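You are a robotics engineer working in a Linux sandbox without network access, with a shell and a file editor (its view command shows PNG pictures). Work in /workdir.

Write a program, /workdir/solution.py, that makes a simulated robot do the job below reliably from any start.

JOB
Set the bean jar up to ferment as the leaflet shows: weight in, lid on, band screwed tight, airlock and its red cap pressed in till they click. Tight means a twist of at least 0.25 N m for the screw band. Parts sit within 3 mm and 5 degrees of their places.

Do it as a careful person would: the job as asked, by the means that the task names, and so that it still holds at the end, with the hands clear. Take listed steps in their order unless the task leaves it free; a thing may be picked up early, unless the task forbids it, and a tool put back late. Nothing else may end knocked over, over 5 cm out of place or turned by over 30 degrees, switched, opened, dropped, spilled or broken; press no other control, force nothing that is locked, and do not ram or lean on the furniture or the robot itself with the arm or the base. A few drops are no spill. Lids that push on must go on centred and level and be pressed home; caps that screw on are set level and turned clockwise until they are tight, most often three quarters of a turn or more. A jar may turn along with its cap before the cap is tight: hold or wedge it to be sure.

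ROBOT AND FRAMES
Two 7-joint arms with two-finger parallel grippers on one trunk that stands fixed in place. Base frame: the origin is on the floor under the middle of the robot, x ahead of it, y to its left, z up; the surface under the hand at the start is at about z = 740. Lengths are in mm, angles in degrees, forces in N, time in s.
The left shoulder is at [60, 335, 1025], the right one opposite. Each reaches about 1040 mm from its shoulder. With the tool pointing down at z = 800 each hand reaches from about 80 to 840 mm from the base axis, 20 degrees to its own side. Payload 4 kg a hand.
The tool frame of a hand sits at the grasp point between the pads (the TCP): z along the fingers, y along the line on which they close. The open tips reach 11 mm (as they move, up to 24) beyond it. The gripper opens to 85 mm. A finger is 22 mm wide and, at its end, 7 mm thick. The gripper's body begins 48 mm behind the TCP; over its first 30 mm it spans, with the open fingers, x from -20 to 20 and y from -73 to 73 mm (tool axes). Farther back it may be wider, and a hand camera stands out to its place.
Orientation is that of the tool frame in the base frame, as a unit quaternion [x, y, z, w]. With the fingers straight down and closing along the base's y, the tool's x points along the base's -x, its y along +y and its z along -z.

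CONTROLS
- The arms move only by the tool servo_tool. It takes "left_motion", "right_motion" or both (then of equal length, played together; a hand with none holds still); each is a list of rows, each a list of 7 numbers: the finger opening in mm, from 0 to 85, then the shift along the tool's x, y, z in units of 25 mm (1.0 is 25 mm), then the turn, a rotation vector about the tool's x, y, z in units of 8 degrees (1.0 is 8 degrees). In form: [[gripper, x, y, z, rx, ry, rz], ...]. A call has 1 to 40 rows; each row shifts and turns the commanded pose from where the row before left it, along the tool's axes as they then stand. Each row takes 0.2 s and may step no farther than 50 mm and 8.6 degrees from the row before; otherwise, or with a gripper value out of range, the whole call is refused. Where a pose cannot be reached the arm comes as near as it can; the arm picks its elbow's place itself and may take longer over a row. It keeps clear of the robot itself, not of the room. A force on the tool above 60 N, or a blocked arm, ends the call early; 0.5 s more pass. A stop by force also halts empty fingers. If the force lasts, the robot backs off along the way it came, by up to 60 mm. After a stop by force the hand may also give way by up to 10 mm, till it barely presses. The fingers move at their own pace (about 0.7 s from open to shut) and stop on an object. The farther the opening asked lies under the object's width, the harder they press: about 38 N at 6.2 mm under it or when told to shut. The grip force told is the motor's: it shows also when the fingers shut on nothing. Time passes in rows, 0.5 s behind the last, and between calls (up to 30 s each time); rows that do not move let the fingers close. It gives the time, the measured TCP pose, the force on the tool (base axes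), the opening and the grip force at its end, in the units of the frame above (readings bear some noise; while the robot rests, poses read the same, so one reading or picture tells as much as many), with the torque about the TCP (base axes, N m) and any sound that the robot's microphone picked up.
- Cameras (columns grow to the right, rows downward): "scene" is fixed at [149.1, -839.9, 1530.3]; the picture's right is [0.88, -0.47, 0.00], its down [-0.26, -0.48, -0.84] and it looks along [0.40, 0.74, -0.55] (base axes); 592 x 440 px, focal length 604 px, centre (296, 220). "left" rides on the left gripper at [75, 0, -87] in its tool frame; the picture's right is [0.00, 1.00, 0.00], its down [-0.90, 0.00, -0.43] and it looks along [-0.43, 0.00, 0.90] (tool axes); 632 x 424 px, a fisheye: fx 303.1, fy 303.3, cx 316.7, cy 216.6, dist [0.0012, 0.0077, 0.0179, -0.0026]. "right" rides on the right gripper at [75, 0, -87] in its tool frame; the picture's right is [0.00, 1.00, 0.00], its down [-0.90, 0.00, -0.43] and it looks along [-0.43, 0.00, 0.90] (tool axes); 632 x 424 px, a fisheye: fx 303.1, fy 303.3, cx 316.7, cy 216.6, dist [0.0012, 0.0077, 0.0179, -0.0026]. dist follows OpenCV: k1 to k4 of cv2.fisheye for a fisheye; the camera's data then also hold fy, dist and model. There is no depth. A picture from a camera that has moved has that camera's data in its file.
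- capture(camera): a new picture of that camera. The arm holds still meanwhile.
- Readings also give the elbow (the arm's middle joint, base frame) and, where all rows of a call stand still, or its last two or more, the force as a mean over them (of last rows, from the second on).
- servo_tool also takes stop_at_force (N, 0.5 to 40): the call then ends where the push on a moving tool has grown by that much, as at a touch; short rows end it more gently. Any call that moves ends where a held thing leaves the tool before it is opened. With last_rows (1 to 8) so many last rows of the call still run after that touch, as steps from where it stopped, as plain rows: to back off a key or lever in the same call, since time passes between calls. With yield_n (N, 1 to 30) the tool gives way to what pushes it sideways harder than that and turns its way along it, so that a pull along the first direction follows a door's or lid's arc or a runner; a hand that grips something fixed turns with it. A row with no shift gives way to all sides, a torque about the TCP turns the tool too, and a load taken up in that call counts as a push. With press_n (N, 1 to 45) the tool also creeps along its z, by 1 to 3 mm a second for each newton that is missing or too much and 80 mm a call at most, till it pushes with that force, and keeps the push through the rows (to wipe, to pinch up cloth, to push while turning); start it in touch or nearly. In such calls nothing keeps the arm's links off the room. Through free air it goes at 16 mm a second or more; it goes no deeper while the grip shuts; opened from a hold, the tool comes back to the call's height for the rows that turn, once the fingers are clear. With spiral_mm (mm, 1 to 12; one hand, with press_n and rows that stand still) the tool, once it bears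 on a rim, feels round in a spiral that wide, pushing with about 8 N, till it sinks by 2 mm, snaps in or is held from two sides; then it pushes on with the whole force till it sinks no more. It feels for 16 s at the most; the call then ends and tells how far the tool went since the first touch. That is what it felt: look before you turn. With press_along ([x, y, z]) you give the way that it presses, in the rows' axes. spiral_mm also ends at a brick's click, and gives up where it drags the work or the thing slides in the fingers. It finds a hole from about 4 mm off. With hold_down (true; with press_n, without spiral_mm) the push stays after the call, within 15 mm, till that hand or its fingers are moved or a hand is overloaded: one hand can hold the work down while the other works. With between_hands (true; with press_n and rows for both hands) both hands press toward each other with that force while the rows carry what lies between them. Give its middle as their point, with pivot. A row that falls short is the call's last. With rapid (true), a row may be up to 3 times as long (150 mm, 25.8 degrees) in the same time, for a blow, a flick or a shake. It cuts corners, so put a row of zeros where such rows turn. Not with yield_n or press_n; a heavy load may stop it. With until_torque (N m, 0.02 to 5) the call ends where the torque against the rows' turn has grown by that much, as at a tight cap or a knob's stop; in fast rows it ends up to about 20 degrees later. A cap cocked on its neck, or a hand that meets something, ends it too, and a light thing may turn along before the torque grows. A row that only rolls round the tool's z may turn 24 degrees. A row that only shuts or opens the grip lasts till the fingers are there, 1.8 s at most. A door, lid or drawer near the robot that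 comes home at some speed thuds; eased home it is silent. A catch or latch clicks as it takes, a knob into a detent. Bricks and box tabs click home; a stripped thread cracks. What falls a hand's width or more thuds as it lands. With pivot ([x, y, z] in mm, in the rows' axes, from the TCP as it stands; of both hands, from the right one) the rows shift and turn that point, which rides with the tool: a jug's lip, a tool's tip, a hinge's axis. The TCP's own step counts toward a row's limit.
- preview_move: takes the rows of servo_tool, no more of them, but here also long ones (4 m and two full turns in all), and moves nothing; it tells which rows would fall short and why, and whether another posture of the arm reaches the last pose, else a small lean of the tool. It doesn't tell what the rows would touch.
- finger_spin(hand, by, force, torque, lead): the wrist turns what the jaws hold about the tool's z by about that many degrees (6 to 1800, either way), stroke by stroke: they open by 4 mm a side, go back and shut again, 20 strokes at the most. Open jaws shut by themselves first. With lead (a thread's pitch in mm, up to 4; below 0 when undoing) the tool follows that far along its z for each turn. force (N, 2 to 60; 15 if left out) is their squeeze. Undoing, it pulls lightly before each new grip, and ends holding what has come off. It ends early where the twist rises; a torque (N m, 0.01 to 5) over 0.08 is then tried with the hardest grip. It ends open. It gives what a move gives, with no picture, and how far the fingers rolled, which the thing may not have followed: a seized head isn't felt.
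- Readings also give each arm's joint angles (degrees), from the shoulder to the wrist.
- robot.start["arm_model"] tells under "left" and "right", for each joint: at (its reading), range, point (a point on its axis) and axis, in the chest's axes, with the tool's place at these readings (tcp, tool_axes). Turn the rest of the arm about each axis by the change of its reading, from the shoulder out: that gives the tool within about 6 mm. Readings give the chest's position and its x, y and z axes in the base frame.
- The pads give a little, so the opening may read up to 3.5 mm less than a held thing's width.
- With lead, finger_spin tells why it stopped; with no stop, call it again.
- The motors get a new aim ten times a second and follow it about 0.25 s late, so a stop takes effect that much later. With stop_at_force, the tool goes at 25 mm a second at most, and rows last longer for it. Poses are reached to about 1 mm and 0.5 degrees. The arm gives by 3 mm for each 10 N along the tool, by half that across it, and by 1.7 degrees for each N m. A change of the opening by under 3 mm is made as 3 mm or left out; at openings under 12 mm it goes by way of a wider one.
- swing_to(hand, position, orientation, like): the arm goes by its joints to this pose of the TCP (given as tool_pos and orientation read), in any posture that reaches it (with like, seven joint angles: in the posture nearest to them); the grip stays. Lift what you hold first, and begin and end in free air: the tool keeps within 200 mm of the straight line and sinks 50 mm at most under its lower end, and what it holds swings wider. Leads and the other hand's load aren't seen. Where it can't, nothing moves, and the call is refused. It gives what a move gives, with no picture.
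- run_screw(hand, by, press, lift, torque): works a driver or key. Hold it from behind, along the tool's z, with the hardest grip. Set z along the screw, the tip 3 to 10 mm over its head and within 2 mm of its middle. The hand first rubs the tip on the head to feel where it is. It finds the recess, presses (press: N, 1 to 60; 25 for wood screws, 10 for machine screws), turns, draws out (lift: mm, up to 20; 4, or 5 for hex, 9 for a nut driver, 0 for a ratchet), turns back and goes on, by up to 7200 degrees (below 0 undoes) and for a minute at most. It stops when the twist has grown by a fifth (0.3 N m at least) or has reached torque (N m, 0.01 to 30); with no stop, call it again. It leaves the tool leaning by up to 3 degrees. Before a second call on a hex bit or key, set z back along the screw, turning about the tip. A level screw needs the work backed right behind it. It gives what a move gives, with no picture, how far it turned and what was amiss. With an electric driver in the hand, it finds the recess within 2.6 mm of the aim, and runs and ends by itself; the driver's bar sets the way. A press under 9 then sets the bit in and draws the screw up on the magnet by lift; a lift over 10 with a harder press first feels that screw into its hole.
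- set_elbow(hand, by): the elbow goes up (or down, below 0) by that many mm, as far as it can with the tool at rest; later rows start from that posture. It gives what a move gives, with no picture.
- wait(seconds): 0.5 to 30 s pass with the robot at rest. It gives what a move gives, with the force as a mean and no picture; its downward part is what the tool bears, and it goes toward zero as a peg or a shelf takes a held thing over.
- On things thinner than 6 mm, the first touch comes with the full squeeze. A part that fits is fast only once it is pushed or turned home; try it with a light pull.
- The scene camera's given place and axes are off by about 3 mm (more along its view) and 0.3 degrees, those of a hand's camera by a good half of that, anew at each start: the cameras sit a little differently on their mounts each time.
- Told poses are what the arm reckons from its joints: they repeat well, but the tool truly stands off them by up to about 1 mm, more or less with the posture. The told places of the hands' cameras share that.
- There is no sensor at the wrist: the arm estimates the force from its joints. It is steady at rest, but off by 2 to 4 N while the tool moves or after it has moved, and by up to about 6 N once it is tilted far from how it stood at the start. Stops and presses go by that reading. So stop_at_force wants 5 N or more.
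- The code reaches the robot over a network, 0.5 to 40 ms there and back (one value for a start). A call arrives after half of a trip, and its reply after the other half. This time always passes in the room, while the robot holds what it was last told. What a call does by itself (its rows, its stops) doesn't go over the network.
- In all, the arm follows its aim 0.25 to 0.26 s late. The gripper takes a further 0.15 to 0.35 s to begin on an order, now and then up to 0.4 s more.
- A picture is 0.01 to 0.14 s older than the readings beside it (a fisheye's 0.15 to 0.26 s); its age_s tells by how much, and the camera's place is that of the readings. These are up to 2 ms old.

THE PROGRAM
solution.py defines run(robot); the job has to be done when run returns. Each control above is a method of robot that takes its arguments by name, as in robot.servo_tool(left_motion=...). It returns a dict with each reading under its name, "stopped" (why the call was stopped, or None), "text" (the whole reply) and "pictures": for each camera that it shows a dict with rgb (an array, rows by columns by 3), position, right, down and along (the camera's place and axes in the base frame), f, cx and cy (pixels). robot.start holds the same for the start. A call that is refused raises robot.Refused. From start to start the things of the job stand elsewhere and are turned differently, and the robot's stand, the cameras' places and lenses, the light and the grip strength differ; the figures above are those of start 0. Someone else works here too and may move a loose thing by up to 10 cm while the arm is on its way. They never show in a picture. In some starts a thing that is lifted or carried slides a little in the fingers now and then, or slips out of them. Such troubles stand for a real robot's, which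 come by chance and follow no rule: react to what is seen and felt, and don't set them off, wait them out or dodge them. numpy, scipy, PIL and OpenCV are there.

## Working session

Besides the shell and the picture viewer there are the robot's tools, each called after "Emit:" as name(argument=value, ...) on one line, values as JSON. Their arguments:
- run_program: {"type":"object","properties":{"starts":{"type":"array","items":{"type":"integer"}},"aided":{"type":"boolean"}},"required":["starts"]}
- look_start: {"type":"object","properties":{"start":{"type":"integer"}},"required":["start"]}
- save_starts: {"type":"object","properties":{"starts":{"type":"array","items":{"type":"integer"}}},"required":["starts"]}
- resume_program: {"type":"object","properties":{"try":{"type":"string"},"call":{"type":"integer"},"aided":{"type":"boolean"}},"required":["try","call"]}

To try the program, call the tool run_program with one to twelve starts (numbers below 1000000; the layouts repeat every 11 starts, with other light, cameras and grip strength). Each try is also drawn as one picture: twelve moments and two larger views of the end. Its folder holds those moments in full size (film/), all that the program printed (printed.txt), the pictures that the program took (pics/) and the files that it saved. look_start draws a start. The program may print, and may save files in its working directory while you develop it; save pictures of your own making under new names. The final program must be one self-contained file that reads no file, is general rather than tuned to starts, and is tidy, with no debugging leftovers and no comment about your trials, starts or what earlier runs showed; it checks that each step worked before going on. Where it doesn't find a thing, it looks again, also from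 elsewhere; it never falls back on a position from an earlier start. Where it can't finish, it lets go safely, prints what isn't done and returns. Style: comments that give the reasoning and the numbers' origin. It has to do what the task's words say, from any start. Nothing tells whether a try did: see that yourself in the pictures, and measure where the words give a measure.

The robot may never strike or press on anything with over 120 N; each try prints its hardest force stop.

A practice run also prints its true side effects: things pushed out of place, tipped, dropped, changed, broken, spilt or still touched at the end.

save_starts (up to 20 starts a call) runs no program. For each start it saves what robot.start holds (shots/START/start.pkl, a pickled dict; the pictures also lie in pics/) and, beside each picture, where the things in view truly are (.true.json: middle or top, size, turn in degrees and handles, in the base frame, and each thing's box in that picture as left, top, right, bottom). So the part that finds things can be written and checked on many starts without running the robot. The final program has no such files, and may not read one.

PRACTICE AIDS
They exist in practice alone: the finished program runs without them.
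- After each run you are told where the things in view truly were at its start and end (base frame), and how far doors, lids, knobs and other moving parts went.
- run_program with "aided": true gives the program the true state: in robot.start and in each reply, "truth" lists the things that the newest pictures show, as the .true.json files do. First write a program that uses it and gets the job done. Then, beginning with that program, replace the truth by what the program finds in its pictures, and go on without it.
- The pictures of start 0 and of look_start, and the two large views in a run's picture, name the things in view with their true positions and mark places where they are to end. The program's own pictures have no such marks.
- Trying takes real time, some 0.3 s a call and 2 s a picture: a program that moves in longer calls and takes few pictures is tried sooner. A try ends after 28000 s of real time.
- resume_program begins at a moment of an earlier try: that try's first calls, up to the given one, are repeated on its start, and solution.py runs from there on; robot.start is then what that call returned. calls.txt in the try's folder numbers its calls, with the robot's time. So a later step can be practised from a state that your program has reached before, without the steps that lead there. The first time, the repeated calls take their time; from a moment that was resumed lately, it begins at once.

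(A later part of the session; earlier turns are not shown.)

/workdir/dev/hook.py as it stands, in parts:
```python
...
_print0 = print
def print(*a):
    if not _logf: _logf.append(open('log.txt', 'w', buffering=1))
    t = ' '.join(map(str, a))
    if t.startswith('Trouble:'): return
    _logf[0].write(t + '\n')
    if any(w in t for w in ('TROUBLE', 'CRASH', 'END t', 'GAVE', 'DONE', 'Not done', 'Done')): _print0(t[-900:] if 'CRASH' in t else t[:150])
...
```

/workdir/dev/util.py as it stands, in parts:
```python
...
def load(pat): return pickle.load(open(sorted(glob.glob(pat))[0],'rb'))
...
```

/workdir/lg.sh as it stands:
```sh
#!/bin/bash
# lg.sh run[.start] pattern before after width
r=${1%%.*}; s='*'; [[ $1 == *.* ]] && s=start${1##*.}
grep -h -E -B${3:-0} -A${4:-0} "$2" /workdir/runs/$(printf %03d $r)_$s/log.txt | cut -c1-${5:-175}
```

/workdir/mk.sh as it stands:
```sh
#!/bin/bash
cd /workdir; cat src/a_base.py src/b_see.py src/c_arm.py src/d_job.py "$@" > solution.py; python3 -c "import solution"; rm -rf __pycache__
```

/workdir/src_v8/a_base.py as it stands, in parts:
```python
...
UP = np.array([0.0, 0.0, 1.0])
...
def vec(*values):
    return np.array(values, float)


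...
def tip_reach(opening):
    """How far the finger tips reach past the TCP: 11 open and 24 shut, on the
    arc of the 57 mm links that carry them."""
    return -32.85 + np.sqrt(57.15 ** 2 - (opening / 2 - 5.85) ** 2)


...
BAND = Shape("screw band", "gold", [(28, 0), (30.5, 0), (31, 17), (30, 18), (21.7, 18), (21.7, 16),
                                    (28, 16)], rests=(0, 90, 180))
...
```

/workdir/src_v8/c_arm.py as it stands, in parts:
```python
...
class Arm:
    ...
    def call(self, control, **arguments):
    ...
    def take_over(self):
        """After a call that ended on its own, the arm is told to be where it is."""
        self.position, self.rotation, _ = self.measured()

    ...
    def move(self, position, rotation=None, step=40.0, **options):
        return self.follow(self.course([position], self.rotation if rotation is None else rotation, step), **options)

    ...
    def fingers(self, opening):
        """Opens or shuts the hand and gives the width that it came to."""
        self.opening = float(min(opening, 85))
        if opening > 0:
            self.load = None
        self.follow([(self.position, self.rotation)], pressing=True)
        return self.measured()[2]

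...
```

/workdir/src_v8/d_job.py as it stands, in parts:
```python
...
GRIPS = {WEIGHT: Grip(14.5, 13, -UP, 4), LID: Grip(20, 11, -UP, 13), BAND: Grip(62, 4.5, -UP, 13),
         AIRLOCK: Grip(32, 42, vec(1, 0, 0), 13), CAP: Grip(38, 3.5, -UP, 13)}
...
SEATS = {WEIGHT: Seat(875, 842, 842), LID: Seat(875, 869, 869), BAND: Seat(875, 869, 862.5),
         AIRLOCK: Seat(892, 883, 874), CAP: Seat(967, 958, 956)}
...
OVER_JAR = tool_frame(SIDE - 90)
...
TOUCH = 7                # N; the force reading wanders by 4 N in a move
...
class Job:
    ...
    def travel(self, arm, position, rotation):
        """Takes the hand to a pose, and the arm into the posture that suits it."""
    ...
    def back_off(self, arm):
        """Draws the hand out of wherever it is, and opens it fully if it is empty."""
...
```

```bash
cd /workdir && for r in 062_start131 063_start142; do echo == $r; ls runs/$r; cat runs/$r/printed.txt | tail -30; done; ls runs | grep -E "start(1011|1022)$"
```

```text
== 062_start131
calls.txt
film
film.png
fits.pkl
log.txt
pics
printed.txt
solution.py
v000.pkl
v001.pkl
v002.pkl
v003.pkl
v004.pkl
v005.pkl
v006.pkl
v007.pkl
v008.pkl
v009.pkl
v010.pkl
v011.pkl
v012.pkl
v013.pkl
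v014.pkl
v015.pkl
v016.pkl
v017.pkl
v018.pkl
v019.pkl
v020.pkl
v021.pkl
v022.pkl
v023.pkl
v024.pkl
v025.pkl
v026.pkl
v027.pkl
v028.pkl
v029.pkl
v030.pkl
v031.pkl
v032.pkl
v033.pkl
v034.pkl
v035.pkl
v036.pkl
v037.pkl
v038.pkl
v039.pkl
v040.pkl
v041.pkl
v042.pkl
v043.pkl
v044.pkl
v045.pkl
v046.pkl
v047.pkl
v048.pkl
v049.pkl
v050.pkl
v051.pkl
v052.pkl
v053.pkl
v054.pkl
v055.pkl
v056.pkl
v057.pkl
v058.pkl
v059.pkl
v060.pkl
v061.pkl
v062.pkl
v063.pkl
v064.pkl
v065.pkl
v066.pkl
v067.pkl
v068.pkl
v069.pkl
v070.pkl
v071.pkl
v072.pkl
v073.pkl
v074.pkl
v075.pkl
v076.pkl
v077.pkl
v078.pkl
v079.pkl
v080.pkl
v081.pkl
v082.pkl
v083.pkl
v084.pkl
v085.pkl
v086.pkl
v087.pkl
v088.pkl
v089.pkl
v090.pkl
v091.pkl
v092.pkl
v093.pkl
v094.pkl
v095.pkl
v096.pkl
v097.pkl
v098.pkl
v099.pkl
v100.pkl
v101.pkl
v102.pkl
v103.pkl
v104.pkl
v105.pkl
v106.pkl
v107.pkl
v108.pkl
v109.pkl
v110.pkl
v111.pkl
v112.pkl
v113.pkl
v114.pkl
v115.pkl
v116.pkl
v117.pkl
v118.pkl
v119.pkl
v120.pkl
v121.pkl
v122.pkl
v123.pkl
v124.pkl
v125.pkl
v126.pkl
v127.pkl
v128.pkl
v129.pkl
v130.pkl
v131.pkl
v132.pkl
v133.pkl
v134.pkl
v135.pkl
v136.pkl
v137.pkl
v138.pkl
v139.pkl
v140.pkl
v141.pkl
v142.pkl
v143.pkl
v144.pkl
v145.pkl
v146.pkl
v147.pkl
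v148.pkl
v149.pkl
v150.pkl
v151.pkl
v152.pkl
v153.pkl
v154.pkl
v155.pkl
v156.pkl
v157.pkl
v158.pkl
v159.pkl
v160.pkl
v161.pkl
v162.pkl
v163.pkl
v164.pkl
v165.pkl
v166.pkl
v167.pkl
v168.pkl
v169.pkl
v170.pkl
v171.pkl
v172.pkl
v173.pkl
v174.pkl
v175.pkl
v176.pkl
v177.pkl
v178.pkl
v179.pkl
v180.pkl
v181.pkl
v182.pkl
v183.pkl
v184.pkl
v185.pkl
v186.pkl
v187.pkl
v188.pkl
v189.pkl
v190.pkl
v191.pkl
v192.pkl
v193.pkl
v194.pkl
v195.pkl
v196.pkl
v197.pkl
v198.pkl
v199.pkl
v200.pkl
v201.pkl
v202.pkl
v203.pkl
v204.pkl
v205.pkl
v206.pkl
v207.pkl
v208.pkl
v209.pkl
v210.pkl
v211.pkl
v212.pkl
v213.pkl
v214.pkl
v215.pkl
v216.pkl
v217.pkl
v218.pkl
v219.pkl
v220.pkl
v221.pkl
v222.pkl
v223.pkl
v224.pkl
v225.pkl
v226.pkl
v227.pkl
  97.6 #72 TROUBLE travel<hover: the weight slipped out of the fingers
 168.5 #125 TROUBLE travel<hover: the lid slipped out of the fingers
 373.2 #234 TROUBLE travel<hover: the airlock slipped out of the fingers
 419.0 #266 TROUBLE swing<travel: the airlock slipped out of the fingers
 565.2 #377 TROUBLE travel<hover: the red cap slipped out of the fingers
 655.6 #446 TROUBLE locate<grasp: the red cap is not made out anywhere
 740.7 #510 TROUBLE locate<grasp: the red cap is not made out anywhere
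 802.8 #556 TROUBLE plan_grasp<grasp: the right hand cannot get at the red cap
 916.4 #638 TROUBLE locate<grasp: the red cap is not made out anywhere
1003.7 #702 TROUBLE locate<grasp: the red cap is not made out anywhere
1049.2 #736 TROUBLE plan_grasp<grasp: the right hand cannot get at the red cap
1165.3 #818 TROUBLE locate<grasp: the red cap is not made out anywhere
Not done: press the red cap on.
END t 1239 calls 867 pics 228
== 063_start142
calls.txt
film
film.png
fits.pkl
log.txt
pics
printed.txt
solution.py
v000.pkl
v001.pkl
v002.pkl
v003.pkl
v004.pkl
v005.pkl
v006.pkl
v007.pkl
v008.pkl
v009.pkl
v010.pkl
v011.pkl
v012.pkl
v013.pkl
v014.pkl
v015.pkl
v016.pkl
v017.pkl
v018.pkl
v019.pkl
v020.pkl
v021.pkl
v022.pkl
v023.pkl
v024.pkl
v025.pkl
v026.pkl
v027.pkl
v028.pkl
v029.pkl
v030.pkl
v031.pkl
v032.pkl
v033.pkl
v034.pkl
v035.pkl
v036.pkl
v037.pkl
v038.pkl
v039.pkl
v040.pkl
v041.pkl
v042.pkl
v043.pkl
v044.pkl
v045.pkl
v046.pkl
v047.pkl
v048.pkl
v049.pkl
v050.pkl
v051.pkl
v052.pkl
v053.pkl
v054.pkl
v055.pkl
v056.pkl
v057.pkl
v058.pkl
v059.pkl
v060.pkl
v061.pkl
v062.pkl
v063.pkl
v064.pkl
v065.pkl
v066.pkl
v067.pkl
v068.pkl
v069.pkl
v070.pkl
v071.pkl
v072.pkl
v073.pkl
v074.pkl
v075.pkl
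v076.pkl
v077.pkl
v078.pkl
v079.pkl
v080.pkl
v081.pkl
v082.pkl
v083.pkl
 111.8 #82 TROUBLE grasp<pick_up: the weight slipped out of the fingers
 469.9 #305 TROUBLE grasp<pick_up: the red cap slipped out of the fingers
Done: the jar is set up to ferment.
END t 583 calls 390 pics 84
060_start1011
061_start1022
```

```bash
cd /workdir && ls shots | head -50; python3 - <<'E'
import json,glob
for s in sorted(glob.glob('shots/*')):
    f=glob.glob(s+'/pics/*scene*.true.json')
    if not f: continue
    d=json.load(open(f[0]))
    print(s, json.dumps(d)[:1500]); break
E
```

```text
0
1
10
1001
1002
1003
1004
1005
1006
1007
1008
1009
1010
1011
1012
1013
1014
1015
1016
1017
1018
1019
1020
1021
1022
1023
1024
1025
1026
1027
1028
1029
1030
1031
1032
1033
1034
1035
1036
1037
1038
1039
1040
1041
1042
1043
1044
1045
1046
1047
shots/0 {"time_s": 0.0, "things": [{"name": "bean jar", "centre": [660.0, -24.0, 807.0], "size": [62.0, 62.0, 135.0], "yaw": -70.0, "tilt": 0, "foot_top_z": [740.0, 875.0], "box": [311, 227, 343, 298]}, {"name": "pickle weight", "centre": [619.0, 216.0, 761.0], "size": [44.0, 44.0, 26.0], "yaw": -174.0, "tilt": 0, "foot_top_z": [748.0, 774.0], "box": [248, 221, 267, 237]}, {"name": "vented lid", "centre": [674.0, 282.0, 759.0], "size": [52.0, 52.0, 23.0], "yaw": 83.0, "tilt": 0, "foot_top_z": [748.0, 771.0], "box": [256, 202, 277, 217]}, {"name": "screw band", "centre": [584.0, 119.0, 755.0], "size": [61.0, 61.0, 18.0], "yaw": -170.0, "tilt": 13, "foot_top_z": [739.0, 772.0], "box": [247, 243, 277, 270]}, {"name": "airlock", "centre": [653.0, -143.0, 764.0], "size": [32.0, 32.0, 93.0], "yaw": -107.0, "tilt": 90, "foot_top_z": [748.0, 780.0], "box": [330, 306, 381, 325]}, {"name": "airlock cap", "centre": [732.0, -229.0, 755.0], "size": [38.0, 38.0, 15.0], "yaw":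 -171.0, "tilt": 0, "foot_top_z": [748.0, 763.0], "box": [406, 324, 429, 344]}, {"name": "pale green peg board", "centre": [685.0, -196.0, 754.0], "size": [200.0, 220.0, 28.0], "yaw": -95.0, "tilt": 0, "foot_top_z": [740.0, 768.0], "box": [311, 288, 465, 392]}, {"name": "pale green board", "centre": [698.0, 182.0, 744.0], "size": [200.0, 220.0, 8.0], "yaw": -99.0, "tilt": 0, "foot_top_z": [740.0, 748.0], "box": [239, 202, 354, 265]}]}
```

```bash
cd /workdir && cat dev/hook.py; sed -n 760,799p src/d_job.py; ./lg.sh 62.131 finger_spin 3 3 400; ./lg.sh 63.142 finger_spin 3 3 400
```

```text
# ======== development hook (not part of the final program)
import pickle as _pk, traceback as _tb, sys as _sys, time as _time
np.set_printoptions(linewidth=250, formatter={'float_kind': lambda x: '%.1f' % x})
_NM = {WEIGHT: 'pickle weight', LID: 'vented lid', BAND: 'screw band', CAP: 'airlock cap', AIRLOCK: 'airlock', JAR: 'bean jar', GROMMET: 'vented lid'}
_S = dict(n=0, truth={}, t=0, calls=0, fits=[])
_logf = []
_print0 = print
def print(*a):
    if not _logf: _logf.append(open('log.txt', 'w', buffering=1))
    t = ' '.join(map(str, a))
    if t.startswith('Trouble:'): return
    _logf[0].write(t + '\n')
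    if any(w in t for w in ('TROUBLE', 'CRASH', 'END t', 'GAVE', 'DONE', 'Not done', 'Done')): _print0(t[-900:] if 'CRASH' in t else t[:150])
def _who(k=2, n=2):
    f = _sys._getframe(k); out = []
    while f and len(out) < n:
        nm = f.f_code.co_name
        if not nm.startswith(('_', '<')) and nm not in ('call', 'follow', 'move', 'shift', 'steer'): out.append(nm)
        f = f.f_back
    return '<'.join(out)
_call0 = Arm.call
def _call(self, control, **a):
    try: r = _call0(self, control, **a)
    except Trouble:
        _S['calls'] += 1; r = self.readings; _S['t'] = r['time']
        print('%6.1f #%d FAILED CALL %s %s %s pos %s w %s | %s | %s' % (_S['t'], _S['calls'], self.side[0], control, _who(n=3), self.reading('tool_pos'), self.measured()[2], (r.get('stopped') or '')[:60], r.get('heard'))); raise
    _S['t'] = r.get('time', _S['t']); _S['calls'] += 1
    tr = r.get('truth')
    if tr and control == 'capture':
        for t in (tr.get('things', tr) if isinstance(tr, dict) else tr): _S['truth'][t['name']] = dict(t, when=_S['n'])
    if (r.get('stopped') and not (a.get('stop_at_force') and 'as was asked' in r['stopped'] and _who(n=1) in ('put_on', 'set_jar_down', 'put_down', 'click_in'))) or r.get('heard') or control in ('finger_spin', 'set_elbow'):
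        print('%6.1f #%d %s %s %s pos %s F %s w %s J %s | %s | %s %s' % (_S['t'], _S['calls'], self.side[0], control, _who(), self.reading('tool_pos'), self.reading('contact_force'), self.measured()[2], self.reading('joint angles').round().astype(int).tolist(), (r.get('stopped') or '').replace('the force on the tool changed by as much as was asked', 'TOUCH')[:60], r.get('heard') or '', r.get('fingers rolled') or ''))
    return r
Arm.call = _call
_look0 = Arm.look
def _look(self):
    v = _look0(self); v.n = _S['n']
    v.truth = {k: t for k, t in _S['truth'].items() if t['when'] == v.n}
    pic = dict(v.picture); pic['rgb'] = cv2.imencode('.png', pic['rgb'])[1]
    _pk.dump(dict(pic=pic, hands=v.hands, mount=self.mount, cast=self.cast, truth=v.truth, who=_who(), side=self.side, load=self.load and (self.load[0].name, tuple(self.load[1]))), open('v%03d.pkl' % v.n, 'wb'))
    _S['n'] += 1
    return v
Arm.look = _look
def _err(shape, f, views):
    t = None
    for v in views: t = getattr(v, 'truth', {}).get(_NM.get(shape), t)
    if not t: return ''
    return 'err %s' % (f.centre - np.array(t['centre'], float)) + (' tt %s' % t['tilt'] if t.get('tilt') not in (0, 90) else '')
_fit0 = fit
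def fit(shape, guess, views, shift, tilt, axes=np.eye(3)):
    f = _fit0(shape, guess, views, shift, tilt, axes)
    print('%6.1f   fit%d %-7s %s v%s s %.2f m %.0f c %s d %s tilt %.1f %s' % (_S['t'], len(_S['fits']), shape.name[-7:], _who(), [getattr(v, 'n', -1) for v in views], f.support, f.merit, f.centre, f.centre - guess.centre, angle(f.axis, UP), _err(shape, f, views)))
    _S['fits'].append(dict(shape=[k for k, s in globals().items() if s is shape][0], guess=(guess.centre, guess.axis), views=[getattr(v, 'n', -1) for v in views], eyes=[v.eye for v in views], shift=shift, tilt=tilt, axes=axes, fit=tuple(f), who=_who()))
    return f
_find0 = Plan.find
def _find(self, shape, *a, **k):
    f = _find0(self, shape, *a, **k)
    if f.support > 0.6 or 'look_closely' not in _who(n=2): print('%6.1f   find %-7s %s s %.2f c %s %s' % (_S['t'], shape.name[-7:], _who(n=2), f.support, f.centre, _err(shape, f, self.views)))
    return f
Plan.find = _find
_plan0 = Job.plan_grasp
def _plan(self, arm, shape, pose, *a):
    t = _time.process_time(); r = _plan0(self, arm, shape, pose, *a)
    print('%6.1f   grasp %s pos %s cam az %.0f lean %.0f askew %.0f width %.0f (%.1f s)' % (_S['t'], shape.name, r[0], azimuth_of(r[1][:, 0]), angle(r[1][:, 2], -UP), angle(pose.axis @ r[1], GRIPS[shape].axis), r[2], _time.process_time() - t))
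    return r
Job.plan_grasp = _plan
_shift0 = Arm.shift
def _shift(self, by, *a, **k):
    if _who(n=1) == 'put_on':
        aim = _sys._getframe(1).f_locals['aim'] - _sys._getframe(1).f_locals['nudge']
        before = foot_of(self.load[0], self.holding()) - aim * FLAT
        r = _shift0(self, by, *a, **k)
        if k.get('touch'): print('%6.1f   DESCENT %s foot %s -> %s' % (_S['t'], self.load[0].name, before, foot_of(self.load[0], self.holding()) - aim * FLAT))
        return r
    r = _shift0(self, by, *a, **k)
    if _who(n=1) == 'press': print('       press', self.reading('tool_pos'), self.reading('contact_force'))
    return r
Arm.shift = _shift
def _init(self, *a):
    Exception.__init__(self, *a); print('%6.1f #%d TROUBLE %s: %s' % (_S['t'], _S['calls'], _who(), a[0]))
Trouble.__init__ = _init
_run0 = run
def run(robot):
    try: _run0(robot)
    except Trouble: pass
    except Exception: print('CRASH', _tb.format_exc()[-1200:])
    finally:
        _pk.dump(_S['fits'], open('fits.pkl', 'wb')); print('END t %.0f calls %d pics %d' % (_S['t'], _S['calls'], _S['n']))
            self.park(self.right)

    def free_hands(self):
        for arm in self.arms:
            if arm.load and not arm.holds(JAR):
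                self.put_down(arm)

    def manage(self, step, attempts=ATTEMPTS):
        """Tries a step until it works, and tells whether it did."""
        for attempt in range(attempts):
            try:
                if attempt:
                    self.recover()
                step()
                return True
            except Trouble as trouble:
                print(f"Trouble: {trouble}.")
        return False


def run(robot):
    job = Job(robot)
    steps = [("look over the table", job.survey),
             ("take hold of the jar", job.hold_jar),
             ("put the weight in", lambda: job.stack(WEIGHT)),
             ("put the lid on", lambda: job.stack(LID)),
             ("screw the band on tight", job.tighten),
             ("clear the way for the airlock", job.leave_jar),
             ("press the airlock in", lambda: job.click_in(AIRLOCK)),
             ("press the red cap on", lambda: job.click_in(CAP))]
    undone = []
    for name, step in steps:
        if undone or not job.manage(step):
            undone.append(name)
    # Done or not, nothing stays in the hands and the jar goes back to where it stood.
    ending = [("get the hands clear", job.recover), ("lay the held part down", job.free_hands),
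              ("let go of the jar", job.leave_jar)] if undone else []
    ending += [("put the jar back", job.return_jar), ("draw the hands back", job.leave_jar)]
    undone += [name for name, step in ending if not job.manage(step, 4)]
    print("Not done: " + ", ".join(undone) + "." if undone else "Done: the jar is set up to ferment.")
 259.8   fit97 ew band check_seat<stack v[45, 46] s 0.80 m 163 c [478.6 -40.2 877.5] d [0.3 0.1 6.0] tilt 0.8 
 259.8   fit98 ew band check_seat<stack v[45, 46] s 0.78 m 158 c [478.6 -40.2 877.6] d [0.3 0.1 1.6] tilt 0.2 
 259.8   fit99 ew band check_seat<stack v[45, 46] s 0.79 m 158 c [478.6 -40.2 877.6] d [0.3 0.1 1.6] tilt 0.7 
 311.1 #197 l finger_spin tighten<manage pos [477.2 -40.7 887.1] F [0.8 0.5 0.5] w 75.2 J [26, 45, -30, 75, 23, 66, 92] | the twist at the wrist rose to the torque asked for |  532.0
 321.3   fit100 ew band check_seat<tighten v[47, 48] s 0.79 m 161 c [478.6 -40.5 872.1] d [0.3 -0.2 0.6] tilt 0.1 
 321.3   fit101 ew band check_seat<tighten v[47, 48] s 0.72 m 162 c [478.7 -40.5 872.2] d [0.4 -0.2 0.7] tilt 0.6 
 321.3   fit102 ew band check_seat<tighten v[47, 48] s 0.78 m 159 c [478.6 -40.5 872.3] d [0.3 -0.2 -3.7] tilt 0.1 
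 288.1   fit93 ew band check_seat<stack v[48, 49] s 0.74 m 155 c [478.2 -44.5 877.8] d [-0.1 -0.3 6.3] tilt 1.8 
 288.1   fit94 ew band check_seat<stack v[48, 49] s 0.70 m 152 c [478.2 -44.5 878.0] d [-0.1 -0.3 2.0] tilt 0.5 
 288.1   fit95 ew band check_seat<stack v[48, 49] s 0.75 m 155 c [478.2 -44.5 877.9] d [-0.1 -0.3 1.9] tilt 1.7 
 338.6 #211 l finger_spin tighten<manage pos [478.3 -43.4 886.4] F [0.7 -0.9 0.5] w 75.1 J [24, 47, -35, 74, 28, 67, 87] | the twist at the wrist rose to the torque asked for |  531.0
 348.9   fit96 ew band check_seat<tighten v[50, 51] s 0.66 m 152 c [477.9 -44.2 872.3] d [-0.4 -0.1 0.8] tilt 0.2 
 348.9   fit97 ew band check_seat<tighten v[50, 51] s 0.65 m 149 c [477.8 -44.2 872.2] d [-0.5 -0.1 0.7] tilt 0.6 
 348.9   fit98 ew band check_seat<tighten v[50, 51] s 0.65 m 150 c [477.9 -44.3 872.4] d [-0.4 -0.1 -3.6] tilt 0.2 
```

```bash
cd /workdir && cat > dev/twist.py <<'E'

# ======== development: measures the band's tightness after the normal step, then ends the try
_tighten0 = Job.tighten
def _truth(job, tag):
    r = job.left.call("capture", camera="scene")
    tr = r.get('truth'); tr = tr.get('things', tr) if isinstance(tr, dict) else tr
    d = {t['name']: t for t in tr or []}
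    _print0(tag, {n[-4:]: (d[n]['centre'][2], d[n]['yaw'], d[n]['tilt']) for n in ('bean jar', 'screw band') if n in d})
_stack0 = Job.stack
def _stack(self, shape):
    _stack0(self, shape)
    if shape is BAND: _truth(self, 'set on ')
Job.stack = _stack
def _tighten(self):
    _tighten0(self)
    arm = self.left
    _truth(self, 'tight  ')
    position = vec(*self.jar[:2], SEATS[BAND].entered + 0 + tip_reach(GRIPS[BAND].width))
    self.travel(arm, position + 40 * UP, OVER_JAR)
    arm.fingers(76)
    arm.move(position, step=5, touch=TOUCH + 3)
    r = arm.call("servo_tool", left_motion=[[0, 0, 0, 0, 0, 0, 0]] * 4)
    t0 = np.array(r['left_ft_torque'])[2]; out = []
    for k in range(10):
        r = arm.call("servo_tool", left_motion=[[0, 0, 0, 0, 0, 0, 0.25]] + [[0, 0, 0, 0, 0, 0, 0]] * 3)
        out.append('%.2f' % (np.array(r['left_ft_torque'])[2] - t0))
        if abs(np.array(r['left_ft_torque'])[2] - t0) > 0.42: break
    _print0('twist per 2 deg', out)
    arm.call("servo_tool", left_motion=[[85, 0, 0, 0, 0, 0, 0]] * 4)
    arm.take_over(); arm.fingers(85); self.back_off(arm)
    _truth(self, 'checked')
    raise SystemExit
Job.tighten = _tighten
_run1 = run
def run(robot):
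    try: _run1(robot)
    except SystemExit: pass
E
grep -n "def call" -A28 src/c_arm.py; ./mk.sh dev/hook.py dev/twist.py
```

```text
106:    def call(self, control, **arguments):
107-        try:
108-            reply = getattr(self.robot, control)(**arguments)
109-        except self.robot.Refused as refusal:
110-            self.take_over()
111-            raise Trouble(f"the robot refused a move of the {self.side} arm: {refusal}") from None
112-        self.readings.update(reply)
113-        self.clicked |= any(word in str(reply.get("heard")) for word in ("snap", "click"))
114-        stopped = str(reply["stopped"])
115-        slipped = "left the tool" in stopped and f"{self.other.side} hand" not in stopped
116-        if self.load and (slipped or self.measured()[2] < 3):
117-            self.lost, self.load = (self.load[0], self.holding().centre), None
118-            self.take_over()
119-            raise Trouble(f"the {self.lost[0].name} slipped out of the fingers")
120-        return reply
121-
122-    def take_over(self):
123-        """After a call that ended on its own, the arm is told to be where it is."""
124-        self.position, self.rotation, _ = self.measured()
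125-
126-    def view(self, reply):
127-        return View(reply["pictures"][self.side], [self.measured(), self.other.measured()], self.mount, self.cast)
128-
129-    def look(self):
130-        """A view from where the hand is. The exposure lags behind a change of scene, so a
131-        picture with more burnt out than a white part would fill is taken a second time."""
132-        for _ in range(2):
133-            # A picture is up to 0.26 s old, so the arm has to have been at rest that long.
134-            self.call("wait", seconds=0.5)
```

Emit:
run_program(starts=[1011,1022,131,142], aided=true)

```text
start 1011: the program ran to its end; ended at 329 s after 200 calls; force stops 0; side effects: ferment jar is still touched; picture: runs/064_start1011/film.png
truly, at the start (base frame, mm): bean jar middle [723.0, -169.0, 807.0], turned -66.0 degrees; pickle weight middle [623.0, 40.0, 758.0], turned 5.0 degrees; vented lid middle [740.0, 145.0, 759.0], turned -100.0 degrees; screw band middle [765.0, -12.0, 757.0], turned -171.0 degrees; airlock middle [716.0, -359.0, 764.0], turned 43.0 degrees; airlock cap middle [695.0, -267.0, 755.0], turned -155.0 degrees; pale green peg board middle [743.0, -339.0, 754.0], turned -89.0 degrees
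truly, at the end (base frame, mm): bean jar middle [479.0, -42.0, 808.0], turned -65.0 degrees; pickle weight middle [479.0, -41.0, 855.0], turned -25.0 degrees; vented lid middle [479.0, -41.0, 881.0], turned -101.0 degrees; screw band middle [479.0, -42.0, 872.0], turned 94.0 degrees; airlock middle [716.0, -359.0, 764.0], turned 43.0 degrees; airlock cap middle [695.0, -267.0, 755.0], turned -155.0 degrees; pale green board middle [744.0, 58.0, 744.0], turned -77.0 degrees; pale green peg board middle [743.0, -339.0, 754.0], turned -89.0 degrees
set on  {' jar': (807.0, -65.0, 0), 'band': (878.0, -81.0, 0)}
tight   {' jar': (808.0, -65.0, 0), 'band': (872.0, 94.0, 0)}
twist per 2 deg ['0.46']
checked {' jar': (808.0, -65.0, 0), 'band': (872.0, 94.0, 0)}
END t 329 calls 200 pics 44

start 1022: the program ran to its end; ended at 296 s after 178 calls; force stops 0; side effects: ferment jar is still touched; picture: runs/064_start1022/film.png
truly, at the start (base frame, mm): bean jar middle [723.0, -169.0, 807.0], turned -66.0 degrees; pickle weight middle [623.0, 40.0, 758.0], turned 5.0 degrees; vented lid middle [740.0, 145.0, 759.0], turned -100.0 degrees; screw band middle [765.0, -12.0, 757.0], turned -171.0 degrees; airlock middle [716.0, -359.0, 764.0], turned 43.0 degrees; airlock cap middle [695.0, -267.0, 755.0], turned -155.0 degrees
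truly, at the end (base frame, mm): bean jar middle [479.0, -40.0, 807.0], turned -65.0 degrees; pickle weight middle [479.0, -40.0, 855.0], turned -31.0 degrees; vented lid middle [479.0, -40.0, 880.0], turned -119.0 degrees; screw band middle [479.0, -40.0, 871.0], turned 16.0 degrees; airlock middle [716.0, -359.0, 764.0], turned 43.0 degrees; airlock cap middle [695.0, -267.0, 755.0], turned -155.0 degrees; pale green board middle [744.0, 58.0, 744.0], turned -77.0 degrees; pale green peg board middle [743.0, -339.0, 754.0], turned -89.0 degrees
set on  {' jar': (807.0, -65.0, 0), 'band': (878.0, -161.0, 0)}
tight   {' jar': (807.0, -65.0, 0), 'band': (871.0, 16.0, 0)}
twist per 2 deg ['0.77']
checked {' jar': (808.0, -65.0, 0), 'band': (872.0, 16.0, 0)}
END t 296 calls 178 pics 39

start 131: the program ran to its end; ended at 296 s after 184 calls; force stops 0; side effects: ferment jar is still touched; picture: runs/064_start131/film.png
truly, at the start (base frame, mm): bean jar middle [723.0, -169.0, 807.0], turned -66.0 degrees; pickle weight middle [623.0, 40.0, 758.0], turned 5.0 degrees; vented lid middle [740.0, 145.0, 759.0], turned -100.0 degrees; screw band middle [765.0, -12.0, 757.0], turned -171.0 degrees; airlock middle [716.0, -359.0, 764.0], turned 43.0 degrees; airlock cap middle [695.0, -267.0, 755.0], turned -155.0 degrees; pale green board middle [744.0, 58.0, 744.0], turned -77.0 degrees
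truly, at the end (base frame, mm): bean jar middle [481.0, -41.0, 808.0], turned -65.0 degrees; pickle weight middle [481.0, -40.0, 855.0], turned 118.0 degrees; vented lid middle [481.0, -41.0, 881.0], turned -71.0 degrees; screw band middle [481.0, -41.0, 872.0], turned 14.0 degrees; airlock middle [716.0, -359.0, 764.0], turned 43.0 degrees; airlock cap middle [695.0, -267.0, 755.0], turned -155.0 degrees; pale green board middle [744.0, 58.0, 744.0], turned -77.0 degrees; pale green peg board middle [743.0, -339.0, 754.0], turned -89.0 degrees
set on  {' jar': (808.0, -65.0, 0), 'band': (878.0, -161.0, 0)}
tight   {' jar': (808.0, -65.0, 0), 'band': (871.0, 14.0, 0)}
twist per 2 deg ['0.46']
checked {' jar': (808.0, -65.0, 0), 'band': (872.0, 14.0, 0)}
END t 296 calls 184 pics 41

start 142: the program ran to its end; ended at 332 s after 208 calls; force stops 0; side effects: ferment jar is still touched; picture: runs/064_start142/film.png
truly, at the start (base frame, mm): bean jar middle [723.0, -169.0, 807.0], turned -66.0 degrees; pickle weight middle [623.0, 40.0, 758.0], turned 5.0 degrees; vented lid middle [740.0, 145.0, 759.0], turned -100.0 degrees; screw band middle [765.0, -12.0, 757.0], turned -171.0 degrees; airlock middle [716.0, -359.0, 764.0], turned 43.0 degrees; airlock cap middle [695.0, -267.0, 755.0], turned -155.0 degrees
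truly, at the end (base frame, mm): bean jar middle [481.0, -41.0, 808.0], turned -66.0 degrees; pickle weight middle [481.0, -41.0, 855.0], turned -25.0 degrees; vented lid middle [481.0, -41.0, 881.0], turned -107.0 degrees; screw band middle [481.0, -41.0, 871.0], turned -72.0 degrees; airlock middle [716.0, -359.0, 764.0], turned 43.0 degrees; airlock cap middle [695.0, -267.0, 755.0], turned -155.0 degrees; pale green board middle [744.0, 58.0, 744.0], turned -77.0 degrees; pale green peg board middle [743.0, -339.0, 754.0], turned -89.0 degrees
set on  {' jar': (808.0, -66.0, 0), 'band': (878.0, 111.0, 0)}
tight   {' jar': (808.0, -66.0, 0), 'band': (872.0, -72.0, 0)}
twist per 2 deg ['0.68']
checked {' jar': (808.0, -66.0, 0), 'band': (871.0, -72.0, 0)}
END t 332 calls 208 pics 46
```

```bash
cd /workdir && ./mk.sh && cmp solution.py final_v8.py && echo identical; awk 'length>120' solution.py | wc -l; sed -n 1,420p solution.py
```

```text
identical
0
"""Sets a jar of beans up to ferment: weight, lid, screw band, airlock, red cap.

The hand cameras find each thing roughly by its colour, then exactly by fitting its outline.
The right hand brings the jar to where both hands reach and holds it, while the left hand puts
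the weight, the lid and the band on and screws the band tight. The right hand then presses the
airlock and its cap in and takes the jar back. Each step is checked by sight, touch or sound,
and is tried again, from wherever things lie by then, if it has not worked.

Lengths are in mm, angles in degrees, forces in N; places are in the base frame.
"""
import itertools
from collections import namedtuple
from contextlib import suppress
from operator import attrgetter

import cv2
import numpy as np
from scipy.ndimage import distance_transform_edt, gaussian_filter1d, uniform_filter1d
from scipy.spatial.distance import cdist
from scipy.spatial.transform import Rotation

TABLE = 740.0            # height of the table top
BOARD = TABLE + 8        # top of the two boards that the parts lie on
UP = np.array([0.0, 0.0, 1.0])
FLAT = np.array([1.0, 1.0, 0.0])

# A round thing's place: its middle and its axis, from its foot to its top.
Pose = namedtuple("Pose", "centre axis")


class Trouble(Exception):
    """A step did not work out; the message says how."""


class Unreachable(Trouble):
    """A thing cannot be seen or got at."""


# ---------------------------------------------------------------- geometry

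def vec(*values):
    return np.array(values, float)


def norm(v):
    return float(np.linalg.norm(v))


def unit(v):
    return v / (np.linalg.norm(v, axis=-1, keepdims=True) + 1e-12)


def angle(a, b):
    return float(np.degrees(np.arccos(np.clip(unit(a) @ unit(b), -1, 1))))


def heading(azimuth):
    return vec(np.cos(np.radians(azimuth)), np.sin(np.radians(azimuth)), 0)


def azimuth_of(v):
    return float(np.degrees(np.arctan2(v[1], v[0])))


def turn(axis, degrees):
    return Rotation.from_rotvec(unit(axis) * np.radians(degrees)).as_matrix()


def turn_onto(a, b):
    """The smallest rotation that takes direction a to direction b."""
    return turn(np.cross(a, b), angle(a, b))


def frame_of(axis):
    """A right-handed frame (in columns) whose z is the given axis."""
    x = unit(np.cross(np.eye(3)[np.argmin(np.abs(axis))], axis))
    return np.column_stack([x, np.cross(axis, x), axis])


def tool_frame(camera_side, lean=0.0, toward=0.0):
    """Fingers down with the camera (the tool's x) on the side of one azimuth,
    then leaned so that the fingers point toward another."""
    x = heading(camera_side)
    return turn(heading(toward - 90), lean) @ np.column_stack([x, np.cross(-UP, x), -UP])


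def ramp(x, zero, one):
    return np.clip((x - zero) / (one - zero), 0, 1)


# ---------------------------------------------------------------- the hand

CAMERA = vec(75, 0, -87)                    # its nominal place in the tool frame


def tip_reach(opening):
    """How far the finger tips reach past the TCP: 11 open and 24 shut, on the
    arc of the 57 mm links that carry them."""
    return -32.85 + np.sqrt(57.15 ** 2 - (opening / 2 - 5.85) ** 2)


def hand_boxes(opening):
    """The hand as boxes (low corner, high corner) in the tool frame, camera last. The sizes
    are from the robot's description and from how the hands look in the pictures."""
    y, z = opening / 2, tip_reach(opening)
    finger = [(11, y, y + 7.5, z - 38, z),                    # pad
              (7.5, y + 7, y + 13, z - 40, z - 6),            # its backing
              (20, y + 1, y + 30, -75, z - 38),               # knuckle
              (14, y + 20, min(73, y + 56), -90, z - 45)]     # outer link
    boxes = []
    for half, inner, outer, back, front in finger:
        boxes += [[(-half, inner, back), (half, outer, front)],
                  [(-half, -outer, back), (half, -inner, front)]]
    boxes += [[(-20, -45, -70), (20, 45, -58)],               # palm
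              [(-38, -45, -170), (38, 45, -68)],              # body
              [(-57, -20, -120), (-30, 20, -80)],             # cable block
              [(-46, -46, -340), (46, 46, -150)],             # wrist
              [(30, -46, -170), (83, 46, -133)],              # housing behind the camera
              [(35, -16, -114), (99, 16, -79)]]               # camera
    return np.array(boxes, float)


def box_points(boxes):
    """Points spread over the boxes, 12 mm apart at most."""
    grids = [np.meshgrid(*[np.linspace(a, b, int((b - a) / 12) + 2) for a, b in zip(*box)])
             for box in boxes]
    return np.vstack([np.stack(grid, -1).reshape(-1, 3) for grid in grids])


# ---------------------------------------------------------------- the things

class Shape:
    """A solid of revolution. Its outline lists (radius, height) anticlockwise from
    the foot. rests lists the tilts at which it can lie still, the usual one first.
    Above dark_from it is black."""

    def __init__(self, name, colour, outline, rests=(0,), dark_from=np.inf):
        self.name, self.colour, self.rests = name, colour, rests
        self.corners = np.array(outline, float)
        self.radius, self.height = self.corners.max(0)
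        self.corners[:, 1] -= self.height / 2
        self.dark_from = dark_from - self.height / 2
        self.faces = np.roll(self.corners, -1, 0) - self.corners
        self.normals = unit(self.faces[:, ::-1] * [1, -1])
        self.dark = self.corners[:, 1] + self.faces[:, 1] / 2 > self.dark_from
        # The section, in 0.1 mm cells, is shrunk a little: a ray that only
        # grazes the surface must count as free.
        cells = np.round((self.corners + [0, self.height / 2 + 1]) * 10).astype(np.int32)
        section = np.zeros((int(self.height * 10) + 21, int(self.radius * 10) + 11), np.uint8)
        self.section = cv2.erode(cv2.fillPoly(section, [cells], 1), np.ones((7, 7))) > 0
        rings = [(i, a) for i, (r, _) in enumerate(self.corners) if r > 0
                 for a in np.linspace(0, 2 * np.pi, max(16, int(r * 2.5)), endpoint=False)]
        self.ring, self.ring_angle = (np.array(column) for column in zip(*rings))
        walls = [(i, t) for i, face in enumerate(self.faces) if face[1] > 0.9
                 for t in np.linspace(0, 1, 2 * int(norm(face) / 2.5 + 1) + 1)[1::2]]
        self.wall, self.wall_part = (np.array(column) for column in zip(*walls))

    def resting(self, place, ground, tilt=0, azimuth=0):
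        """Its pose on level ground, with its axis tilted toward an azimuth."""
        cos, sin, _ = heading(tilt)
        rise = np.max(self.corners @ [sin, -cos])
        return Pose(vec(*place[:2], ground + rise), cos * UP + sin * heading(azimuth))

    @staticmethod
    def spin(flat, angles):
        return np.column_stack([flat[:, 0] * np.cos(angles), flat[:, 0] * np.sin(angles), flat[:, 1]])

    def inside(self, points):
        r = (np.hypot(points[..., 0], points[..., 1]) * 10).astype(int)
        h = ((points[..., 2] + self.height / 2 + 1) * 10).astype(int)
        rows, columns = self.section.shape
        return self.section[np.clip(h, 0, rows - 1), np.minimum(r, columns - 1)]

    def edges(self, eye):
        """The edges seen from eye, all in the shape's own frame: points, directions
        across the edge (away from its face), whether that face is black, and
        whether the other side has another colour."""
        # Rings, where two faces meet.
        i, a = self.ring, self.ring_angle
        points = self.spin(self.corners[i], a)
        after, before = (np.sum(self.spin(self.normals[j], a) * (eye - points), 1) > 0
                         for j in (i, i - 1))
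        into_face = self.spin(np.where(after[:, None], self.faces[i], -self.faces[i - 1]), a)
        across = unit(np.cross(np.column_stack([-np.sin(a), np.cos(a), 0 * a]), eye - points))
        across *= -np.sign(np.sum(across * into_face, 1))[:, None]
        keep = after | before
        found = [(points[keep], across[keep], self.dark[np.where(after, i, i - 1)][keep],
                  (after & before)[keep], (self.dark[i] != self.dark[i - 1])[keep])]
        # Flanks, where the line of sight grazes a wall.
        flat = self.corners[self.wall] + self.faces[self.wall] * self.wall_part[:, None]
        normal = self.normals[self.wall]
        cos = (flat[:, 0] - normal[:, 1] * (eye[2] - flat[:, 1]) / normal[:, 0]) / (norm(eye[:2]) + 1e-9)
        keep = np.abs(cos) < 1
        no = np.zeros(keep.sum(), bool)
        for side in (1, -1):
            a = np.arctan2(eye[1], eye[0]) + side * np.arccos(cos[keep])
            found.append((self.spin(flat[keep], a), self.spin(normal[keep], a),
                          self.dark[self.wall][keep], no, no))
        points, across, dark, crease, two_tone = (np.concatenate(column) for column in zip(*found))
        steps = np.arange(1, np.hypot(2 * self.radius, self.height), 1.5)[:, None]
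        toward_eye = unit(eye - points)[:, None] * steps
        seen = ~self.inside(points[:, None] + toward_eye).any(1)
        behind = (points + 0.7 * across)[:, None] - toward_eye
        hit = self.inside(behind)
        hit_dark = behind[np.arange(len(points)), hit.argmax(1), 2] > self.dark_from + 0.1
        contrast = np.where(crease, two_tone, ~hit.any(1) | (hit_dark != dark))
        return points[seen], across[seen], dark[seen], contrast[seen]

    def cloud(self, pose):
        """Points on the surface, 4 mm apart, for keeping the hand clear of it."""
        flat = np.vstack([corner + face * t for corner, face in zip(self.corners, self.faces)
                          for t in np.arange(0, 1, 4 / norm(face))])
        angles = np.linspace(0, 2 * np.pi, int(self.radius * 1.5), endpoint=False)
        points = self.spin(np.repeat(flat, len(angles), 0), np.tile(angles, len(flat)))
        return pose.centre + points @ frame_of(pose.axis).T


# Outlines as measured on the parts. Overturned, the weight and the lid lean on their
# rim and their knob, at the slope of the line that joins the two.
WEIGHT = Shape("weight", "blue", [(0, 0), (20.5, 0), (22, 1.5), (22, 8), (20, 10), (7, 10),
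                                  (7, 24), (5, 26), (0, 26)], rests=(0, 90, 133, 180))
LID = Shape("lid", "pale", [(4.5, 6), (18, 6), (18, 0), (20, 0), (23, 6), (26, 6), (26, 9), (10, 9),
                            (10, 23), (5.5, 23)], rests=(0, 139, 180), dark_from=9)
GROMMET = Shape("grommet", "dark", [(5.5, 0), (10, 0), (10, 14), (5.5, 14)])
BAND = Shape("screw band", "gold", [(28, 0), (30.5, 0), (31, 17), (30, 18), (21.7, 18), (21.7, 16),
                                    (28, 16)], rests=(0, 90, 180))
AIRLOCK = Shape("airlock", "pale", [(0, 0), (4.5, 0), (4.5, 17.5), (8, 17.5), (8, 30.5), (15.6, 38.5),
                                    (15.6, 93), (13.6, 93), (13.6, 40), (0, 40)], rests=(90,))
CAP = Shape("red cap", "red", [(16.2, 0), (19, 0), (19, 14), (18, 15), (0, 15), (0, 13), (16.2, 13)],
            rests=(0, 90, 180))
JAR = Shape("jar", "glass", [(0, 0), (29, 0), (31, 3), (31, 104), (26, 116), (26, 135), (23.5, 135),
                             (23.5, 100), (0, 100)])
PEG = Shape("peg", "dark", [(0, 0), (11, 0), (11, 20), (0, 20)])


# ---------------------------------------------------------------- pictures

def burnt_out(rgb):
    """How nearly each pixel has all its colours at the top of their range, from 0 to 1."""
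    return ramp(rgb.min(-1).astype(np.float32), 235, 250)


class View:
    """A hand camera's picture. hands holds (position, rotation, opening) of each
    hand at that moment, the camera's own first. mount is the camera's place in the
    tool frame and cast its colour cast, each None until it has been measured."""

    def __init__(self, picture, hands, mount, cast):
        self.picture, self.hands = picture, hands
        self.axes = np.array([picture[key] for key in ("right", "down", "along")], float)
        self.eye = np.array(picture["position"], float) if mount is None else hands[0][0] + hands[0][1] @ mount
        self.rgb = cv2.GaussianBlur(picture["rgb"].astype(np.float32), (0, 0), 0.6)
        self.cast = self.table_colour() if cast is None else cast
        self.colours = self.classify()

    def project(self, points):
        x, y, z = np.moveaxis((points - self.eye) @ self.axes.T, -1, 0)
        r = np.hypot(x, y) + 1e-9
        t = np.minimum(np.arctan2(r, z), 1.4)
        p = self.picture
        scale = t * np.polyval([*p["dist"][::-1], 1], t * t) / r
        return np.stack([p["cx"] + p["f"] * scale * x, p["cy"] + p["fy"] * scale * y], -1)

    def read(self, image, points):
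        """The image's values at a two-dimensional array of points."""
        return cv2.remap(image, self.project(points).astype(np.float32), None, cv2.INTER_LINEAR)

    def sees(self, points, margin=1.5):
        """Which points lie in the picture and not behind a hand."""
        pixels = self.project(points)
        rows, columns = self.rgb.shape[:2]
        # The lens leaves the corners black from 63 degrees off its axis on.
        seen = ((pixels > 4) & (pixels < [columns - 5, rows - 5])).all(-1)
        seen &= unit(points - self.eye) @ self.axes[2] > 0.5
        for i, (position, rotation, opening) in enumerate(self.hands):
            eye = (self.eye - position) @ rotation
            slope = 1 / ((points[seen] - self.eye) @ rotation + 1e-9)
            free = np.ones(len(slope), bool)
            for low, high in hand_boxes(opening)[:None if i else -1]:
                a, b = (low - margin - eye) * slope, (high + margin - eye) * slope
                enter, leave = np.minimum(a, b).max(1), np.maximum(a, b).min(1)
                free &= (enter > np.minimum(leave, 1)) | (leave < 0)
            seen[seen] = free
        return seen

    def table_colour(self):
        """The logarithm of the table's median colour, which gives the camera's cast."""
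        x, y = np.mgrid[300:800:15, -400:400:15]
        points = np.stack([x, y, np.full(x.shape, TABLE)], -1)
        return np.log(np.median(self.read(self.rgb, points)[self.sees(points)], 0) + 4)

    def classify(self):
        """How much each pixel looks like each material, from 0 to 1. The bounds lie
        between the materials' measured colours, all taken relative to the table:
        (red, blue) is (-0.25, 0) for a board, (-0.18, 0.15) for white and grey,
        (0, -0.35) for the band, (-0.3, -0.3) for the beans' cut ends, and the glass
        takes about 0.1 off the red of whatever lies behind it."""
        log = np.log(self.rgb + 4) - self.cast.astype(np.float32)
        red, blue, light = log[..., 0] - log[..., 1], log[..., 2] - log[..., 1], log.mean(-1)
        # Where the band mirrors a lamp it is as white as the picture gets.
        glare = ramp(self.rgb[..., 0] / np.percentile(self.rgb[..., 0], 99.95), 0.8, 0.92) * ramp(light, 0.3, 0.5)
        pale = ramp(blue, 0.05, 0.11) * ramp(red, -0.06, -0.12) * ramp(blue - red, 0.6, 0.45) * ramp(light, -0.4, 0.1)
        colours = {
            "dark": ramp(light, -0.6, -1.0),
            "blue": ramp(blue - red, 0.5, 0.75),
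            "red": ramp(red, 0.3, 0.55),
            "bean": ramp(red, -0.15, -0.25) * ramp(blue, -0.1, -0.22),
            "glass": ramp(red, 0.03, -0.17),
            "board": ramp(red, -0.14, -0.2) * ramp(np.abs(blue), 0.11, 0.07) * ramp(light, -0.1, 0.1),
            # White things are the first to burn out, which takes the camera's cast off them.
            "pale": np.maximum(pale, burnt_out(self.rgb)),
            "gold": np.maximum(ramp(blue, -0.12, -0.25) * ramp(red, -0.25, -0.15), glare) * ramp(red, 0.5, 0.3),
        }
        return {name: image.astype(np.float32) for name, image in colours.items()}


# ---------------------------------------------------------------- fitting a shape

STEP = 0.5                                  # pixels between samples across an edge
OFFSETS = np.arange(-48, 49) * STEP


def edge_strength(view, points, across):
    """Along a line across each edge point: how strong an edge lies at each offset
    (0 to 1), the gradient itself, the lines, and the size of a pixel there."""
    pixel = np.linalg.norm(points - view.eye, axis=1) / view.picture["f"]
    lines = points[:, None] + (across * pixel[:, None])[:, None] * OFFSETS[:, None]
    rgb = view.read(view.rgb, lines)
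    gradient = np.linalg.norm(gaussian_filter1d(rgb, 1.4, axis=1, order=1), axis=2) / STEP
    relative = gradient / (rgb.mean(2) + 25)
    return relative / (relative + 0.06), gradient, lines, pixel


def peak_offsets(score, gradient, width):
    """For each line the best edge within width pixels: its offset and score."""
    peak = np.zeros(score.shape, bool)
    peak[:, 1:-1] = (gradient[:, 1:-1] > gradient[:, :-2]) & (gradient[:, 1:-1] >= gradient[:, 2:])
    score = score * peak * (np.abs(OFFSETS) <= width)
    best = np.clip((score * np.exp(-(OFFSETS / width) ** 2)).argmax(1), 1, len(OFFSETS) - 2)
    rows = np.arange(len(best))
    a, b, c = (gradient[rows, best + k] for k in (-1, 0, 1))
    vertex = np.clip(0.5 * (a - c) / np.minimum(a - 2 * b + c, -1e-6), -1, 1)
    return OFFSETS[best] + STEP * vertex, score[rows, best]


Evidence = namedtuple("Evidence", "score step gradient motion contrast view pixel")


def evidence(shape, pose, views):
    """What the views show across the edges that the shape would have at this pose.
    motion tells by how many pixels each edge moves for a shift (3 numbers, mm)
    and a tilt (2 numbers, radians, toward the x and y of the shape's frame)."""
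    frame = frame_of(pose.axis)
    found = []
    for number, view in enumerate(views):
        points, across, dark, contrast = shape.edges((view.eye - pose.centre) @ frame)
        arms, across = points @ frame.T, across @ frame.T
        seen = view.sees(pose.centre + arms)
        if seen.sum() < 10:
            continue
        arms, across, dark, contrast = arms[seen], across[seen], dark[seen], contrast[seen]
        score, gradient, lines, pixel = edge_strength(view, pose.centre + arms, across)
        # A true edge has the part's colour just inside it and, where it is
        # an outline, not just outside.
        own = np.where(dark[:, None], view.read(view.colours["dark"], lines),
                       view.read(view.colours[shape.colour], lines))
        near, wide = uniform_filter1d(own, 5, axis=1), uniform_filter1d(own, 12, axis=1)
        score = score * (0.2 + 0.8 * np.roll(near, 5, 1))
        score *= np.where(contrast[:, None], 1 - 0.8 * np.roll(near, -5, 1), 0.4)
        step = (np.roll(wide, 6, 1) - np.roll(wide, -6, 1)) * contrast[:, None]
        step[:, :6] = step[:, -6:] = 0
        twist = np.cross(arms, across)
        motion = np.column_stack([across, twist @ frame[:, 1], -twist @ frame[:, 0]]) / pixel[:, None]
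        found.append((score, step, gradient, motion, contrast, np.full(len(score), number),
                      view.project(pose.centre + arms)))
    return Evidence(*(np.concatenate(column) for column in zip(*found))) if found else None


def moved(pose, change):
    return Pose(pose.centre + change[:3], unit(pose.axis + frame_of(pose.axis)[:, :2] @ change[3:]))


Fit = namedtuple("Fit", "centre axis support merit", defaults=[-np.inf])
support_of, merit_of = attrgetter("support"), attrgetter("merit")


def fit(shape, guess, views, shift, tilt, axes=np.eye(3)):
    """The pose near guess at which the shape's edges match the views. shift (mm) and
    tilt (degrees) are how far off the guess may be along each of the axes (columns).
    support is the share of the outline that is found, in the worst of the views. merit
    ranks fits from different guesses; it counts inner edges too, which tell which way is up."""
    spread = (axes * np.square(shift)) @ axes.T
    sway = (axes * np.square(np.radians(tilt))) @ axes.T
    random = np.random.default_rng(0)
    pose, covariance = Pose(guess.centre, guess.axis), None

    def belief(pose):
        """The guess as covariance and mean of a change to this pose."""
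        sideways = frame_of(pose.axis)[:, :2]
        matrix = np.zeros((5, 5))
        matrix[:3, :3], matrix[3:, 3:] = spread, sideways.T @ sway @ sideways
        return matrix, np.r_[guess.centre - pose.centre, guess.axis @ sideways]

    # Coarse to fine: try many poses against blurred edges and close in on the best,
    # since the nearest edge is often a shadow's or the background's.
    for blur in (3, 2.5, 2, 1.5, 1, 0.7):
        seen = evidence(shape, pose, views)
        if seen is None:
            return Fit(*pose, 0.0)
        prior, mean = belief(pose)
        if covariance is None:
            covariance = prior
        table = gaussian_filter1d(seen.score, blur / STEP, axis=1) * np.sqrt(blur) + 0.5 * seen.step
        table[:, [0, -1]] = 0
        changes = random.multivariate_normal(np.zeros(5), covariance, 1500)
        cells = np.clip(np.rint((changes @ seen.motion.T - OFFSETS[0]) / STEP), 0, len(OFFSETS) - 1)
        total = table[np.arange(len(table)), cells.astype(int)].sum(1) / max(seen.contrast.sum(), 20)
        total -= 0.004 * np.sum((changes - mean) @ np.linalg.inv(prior) * (changes - mean), 1)
        best = changes[np.argsort(total)[-30:]]
        before = frame_of(pose.axis)[:, :2]
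```

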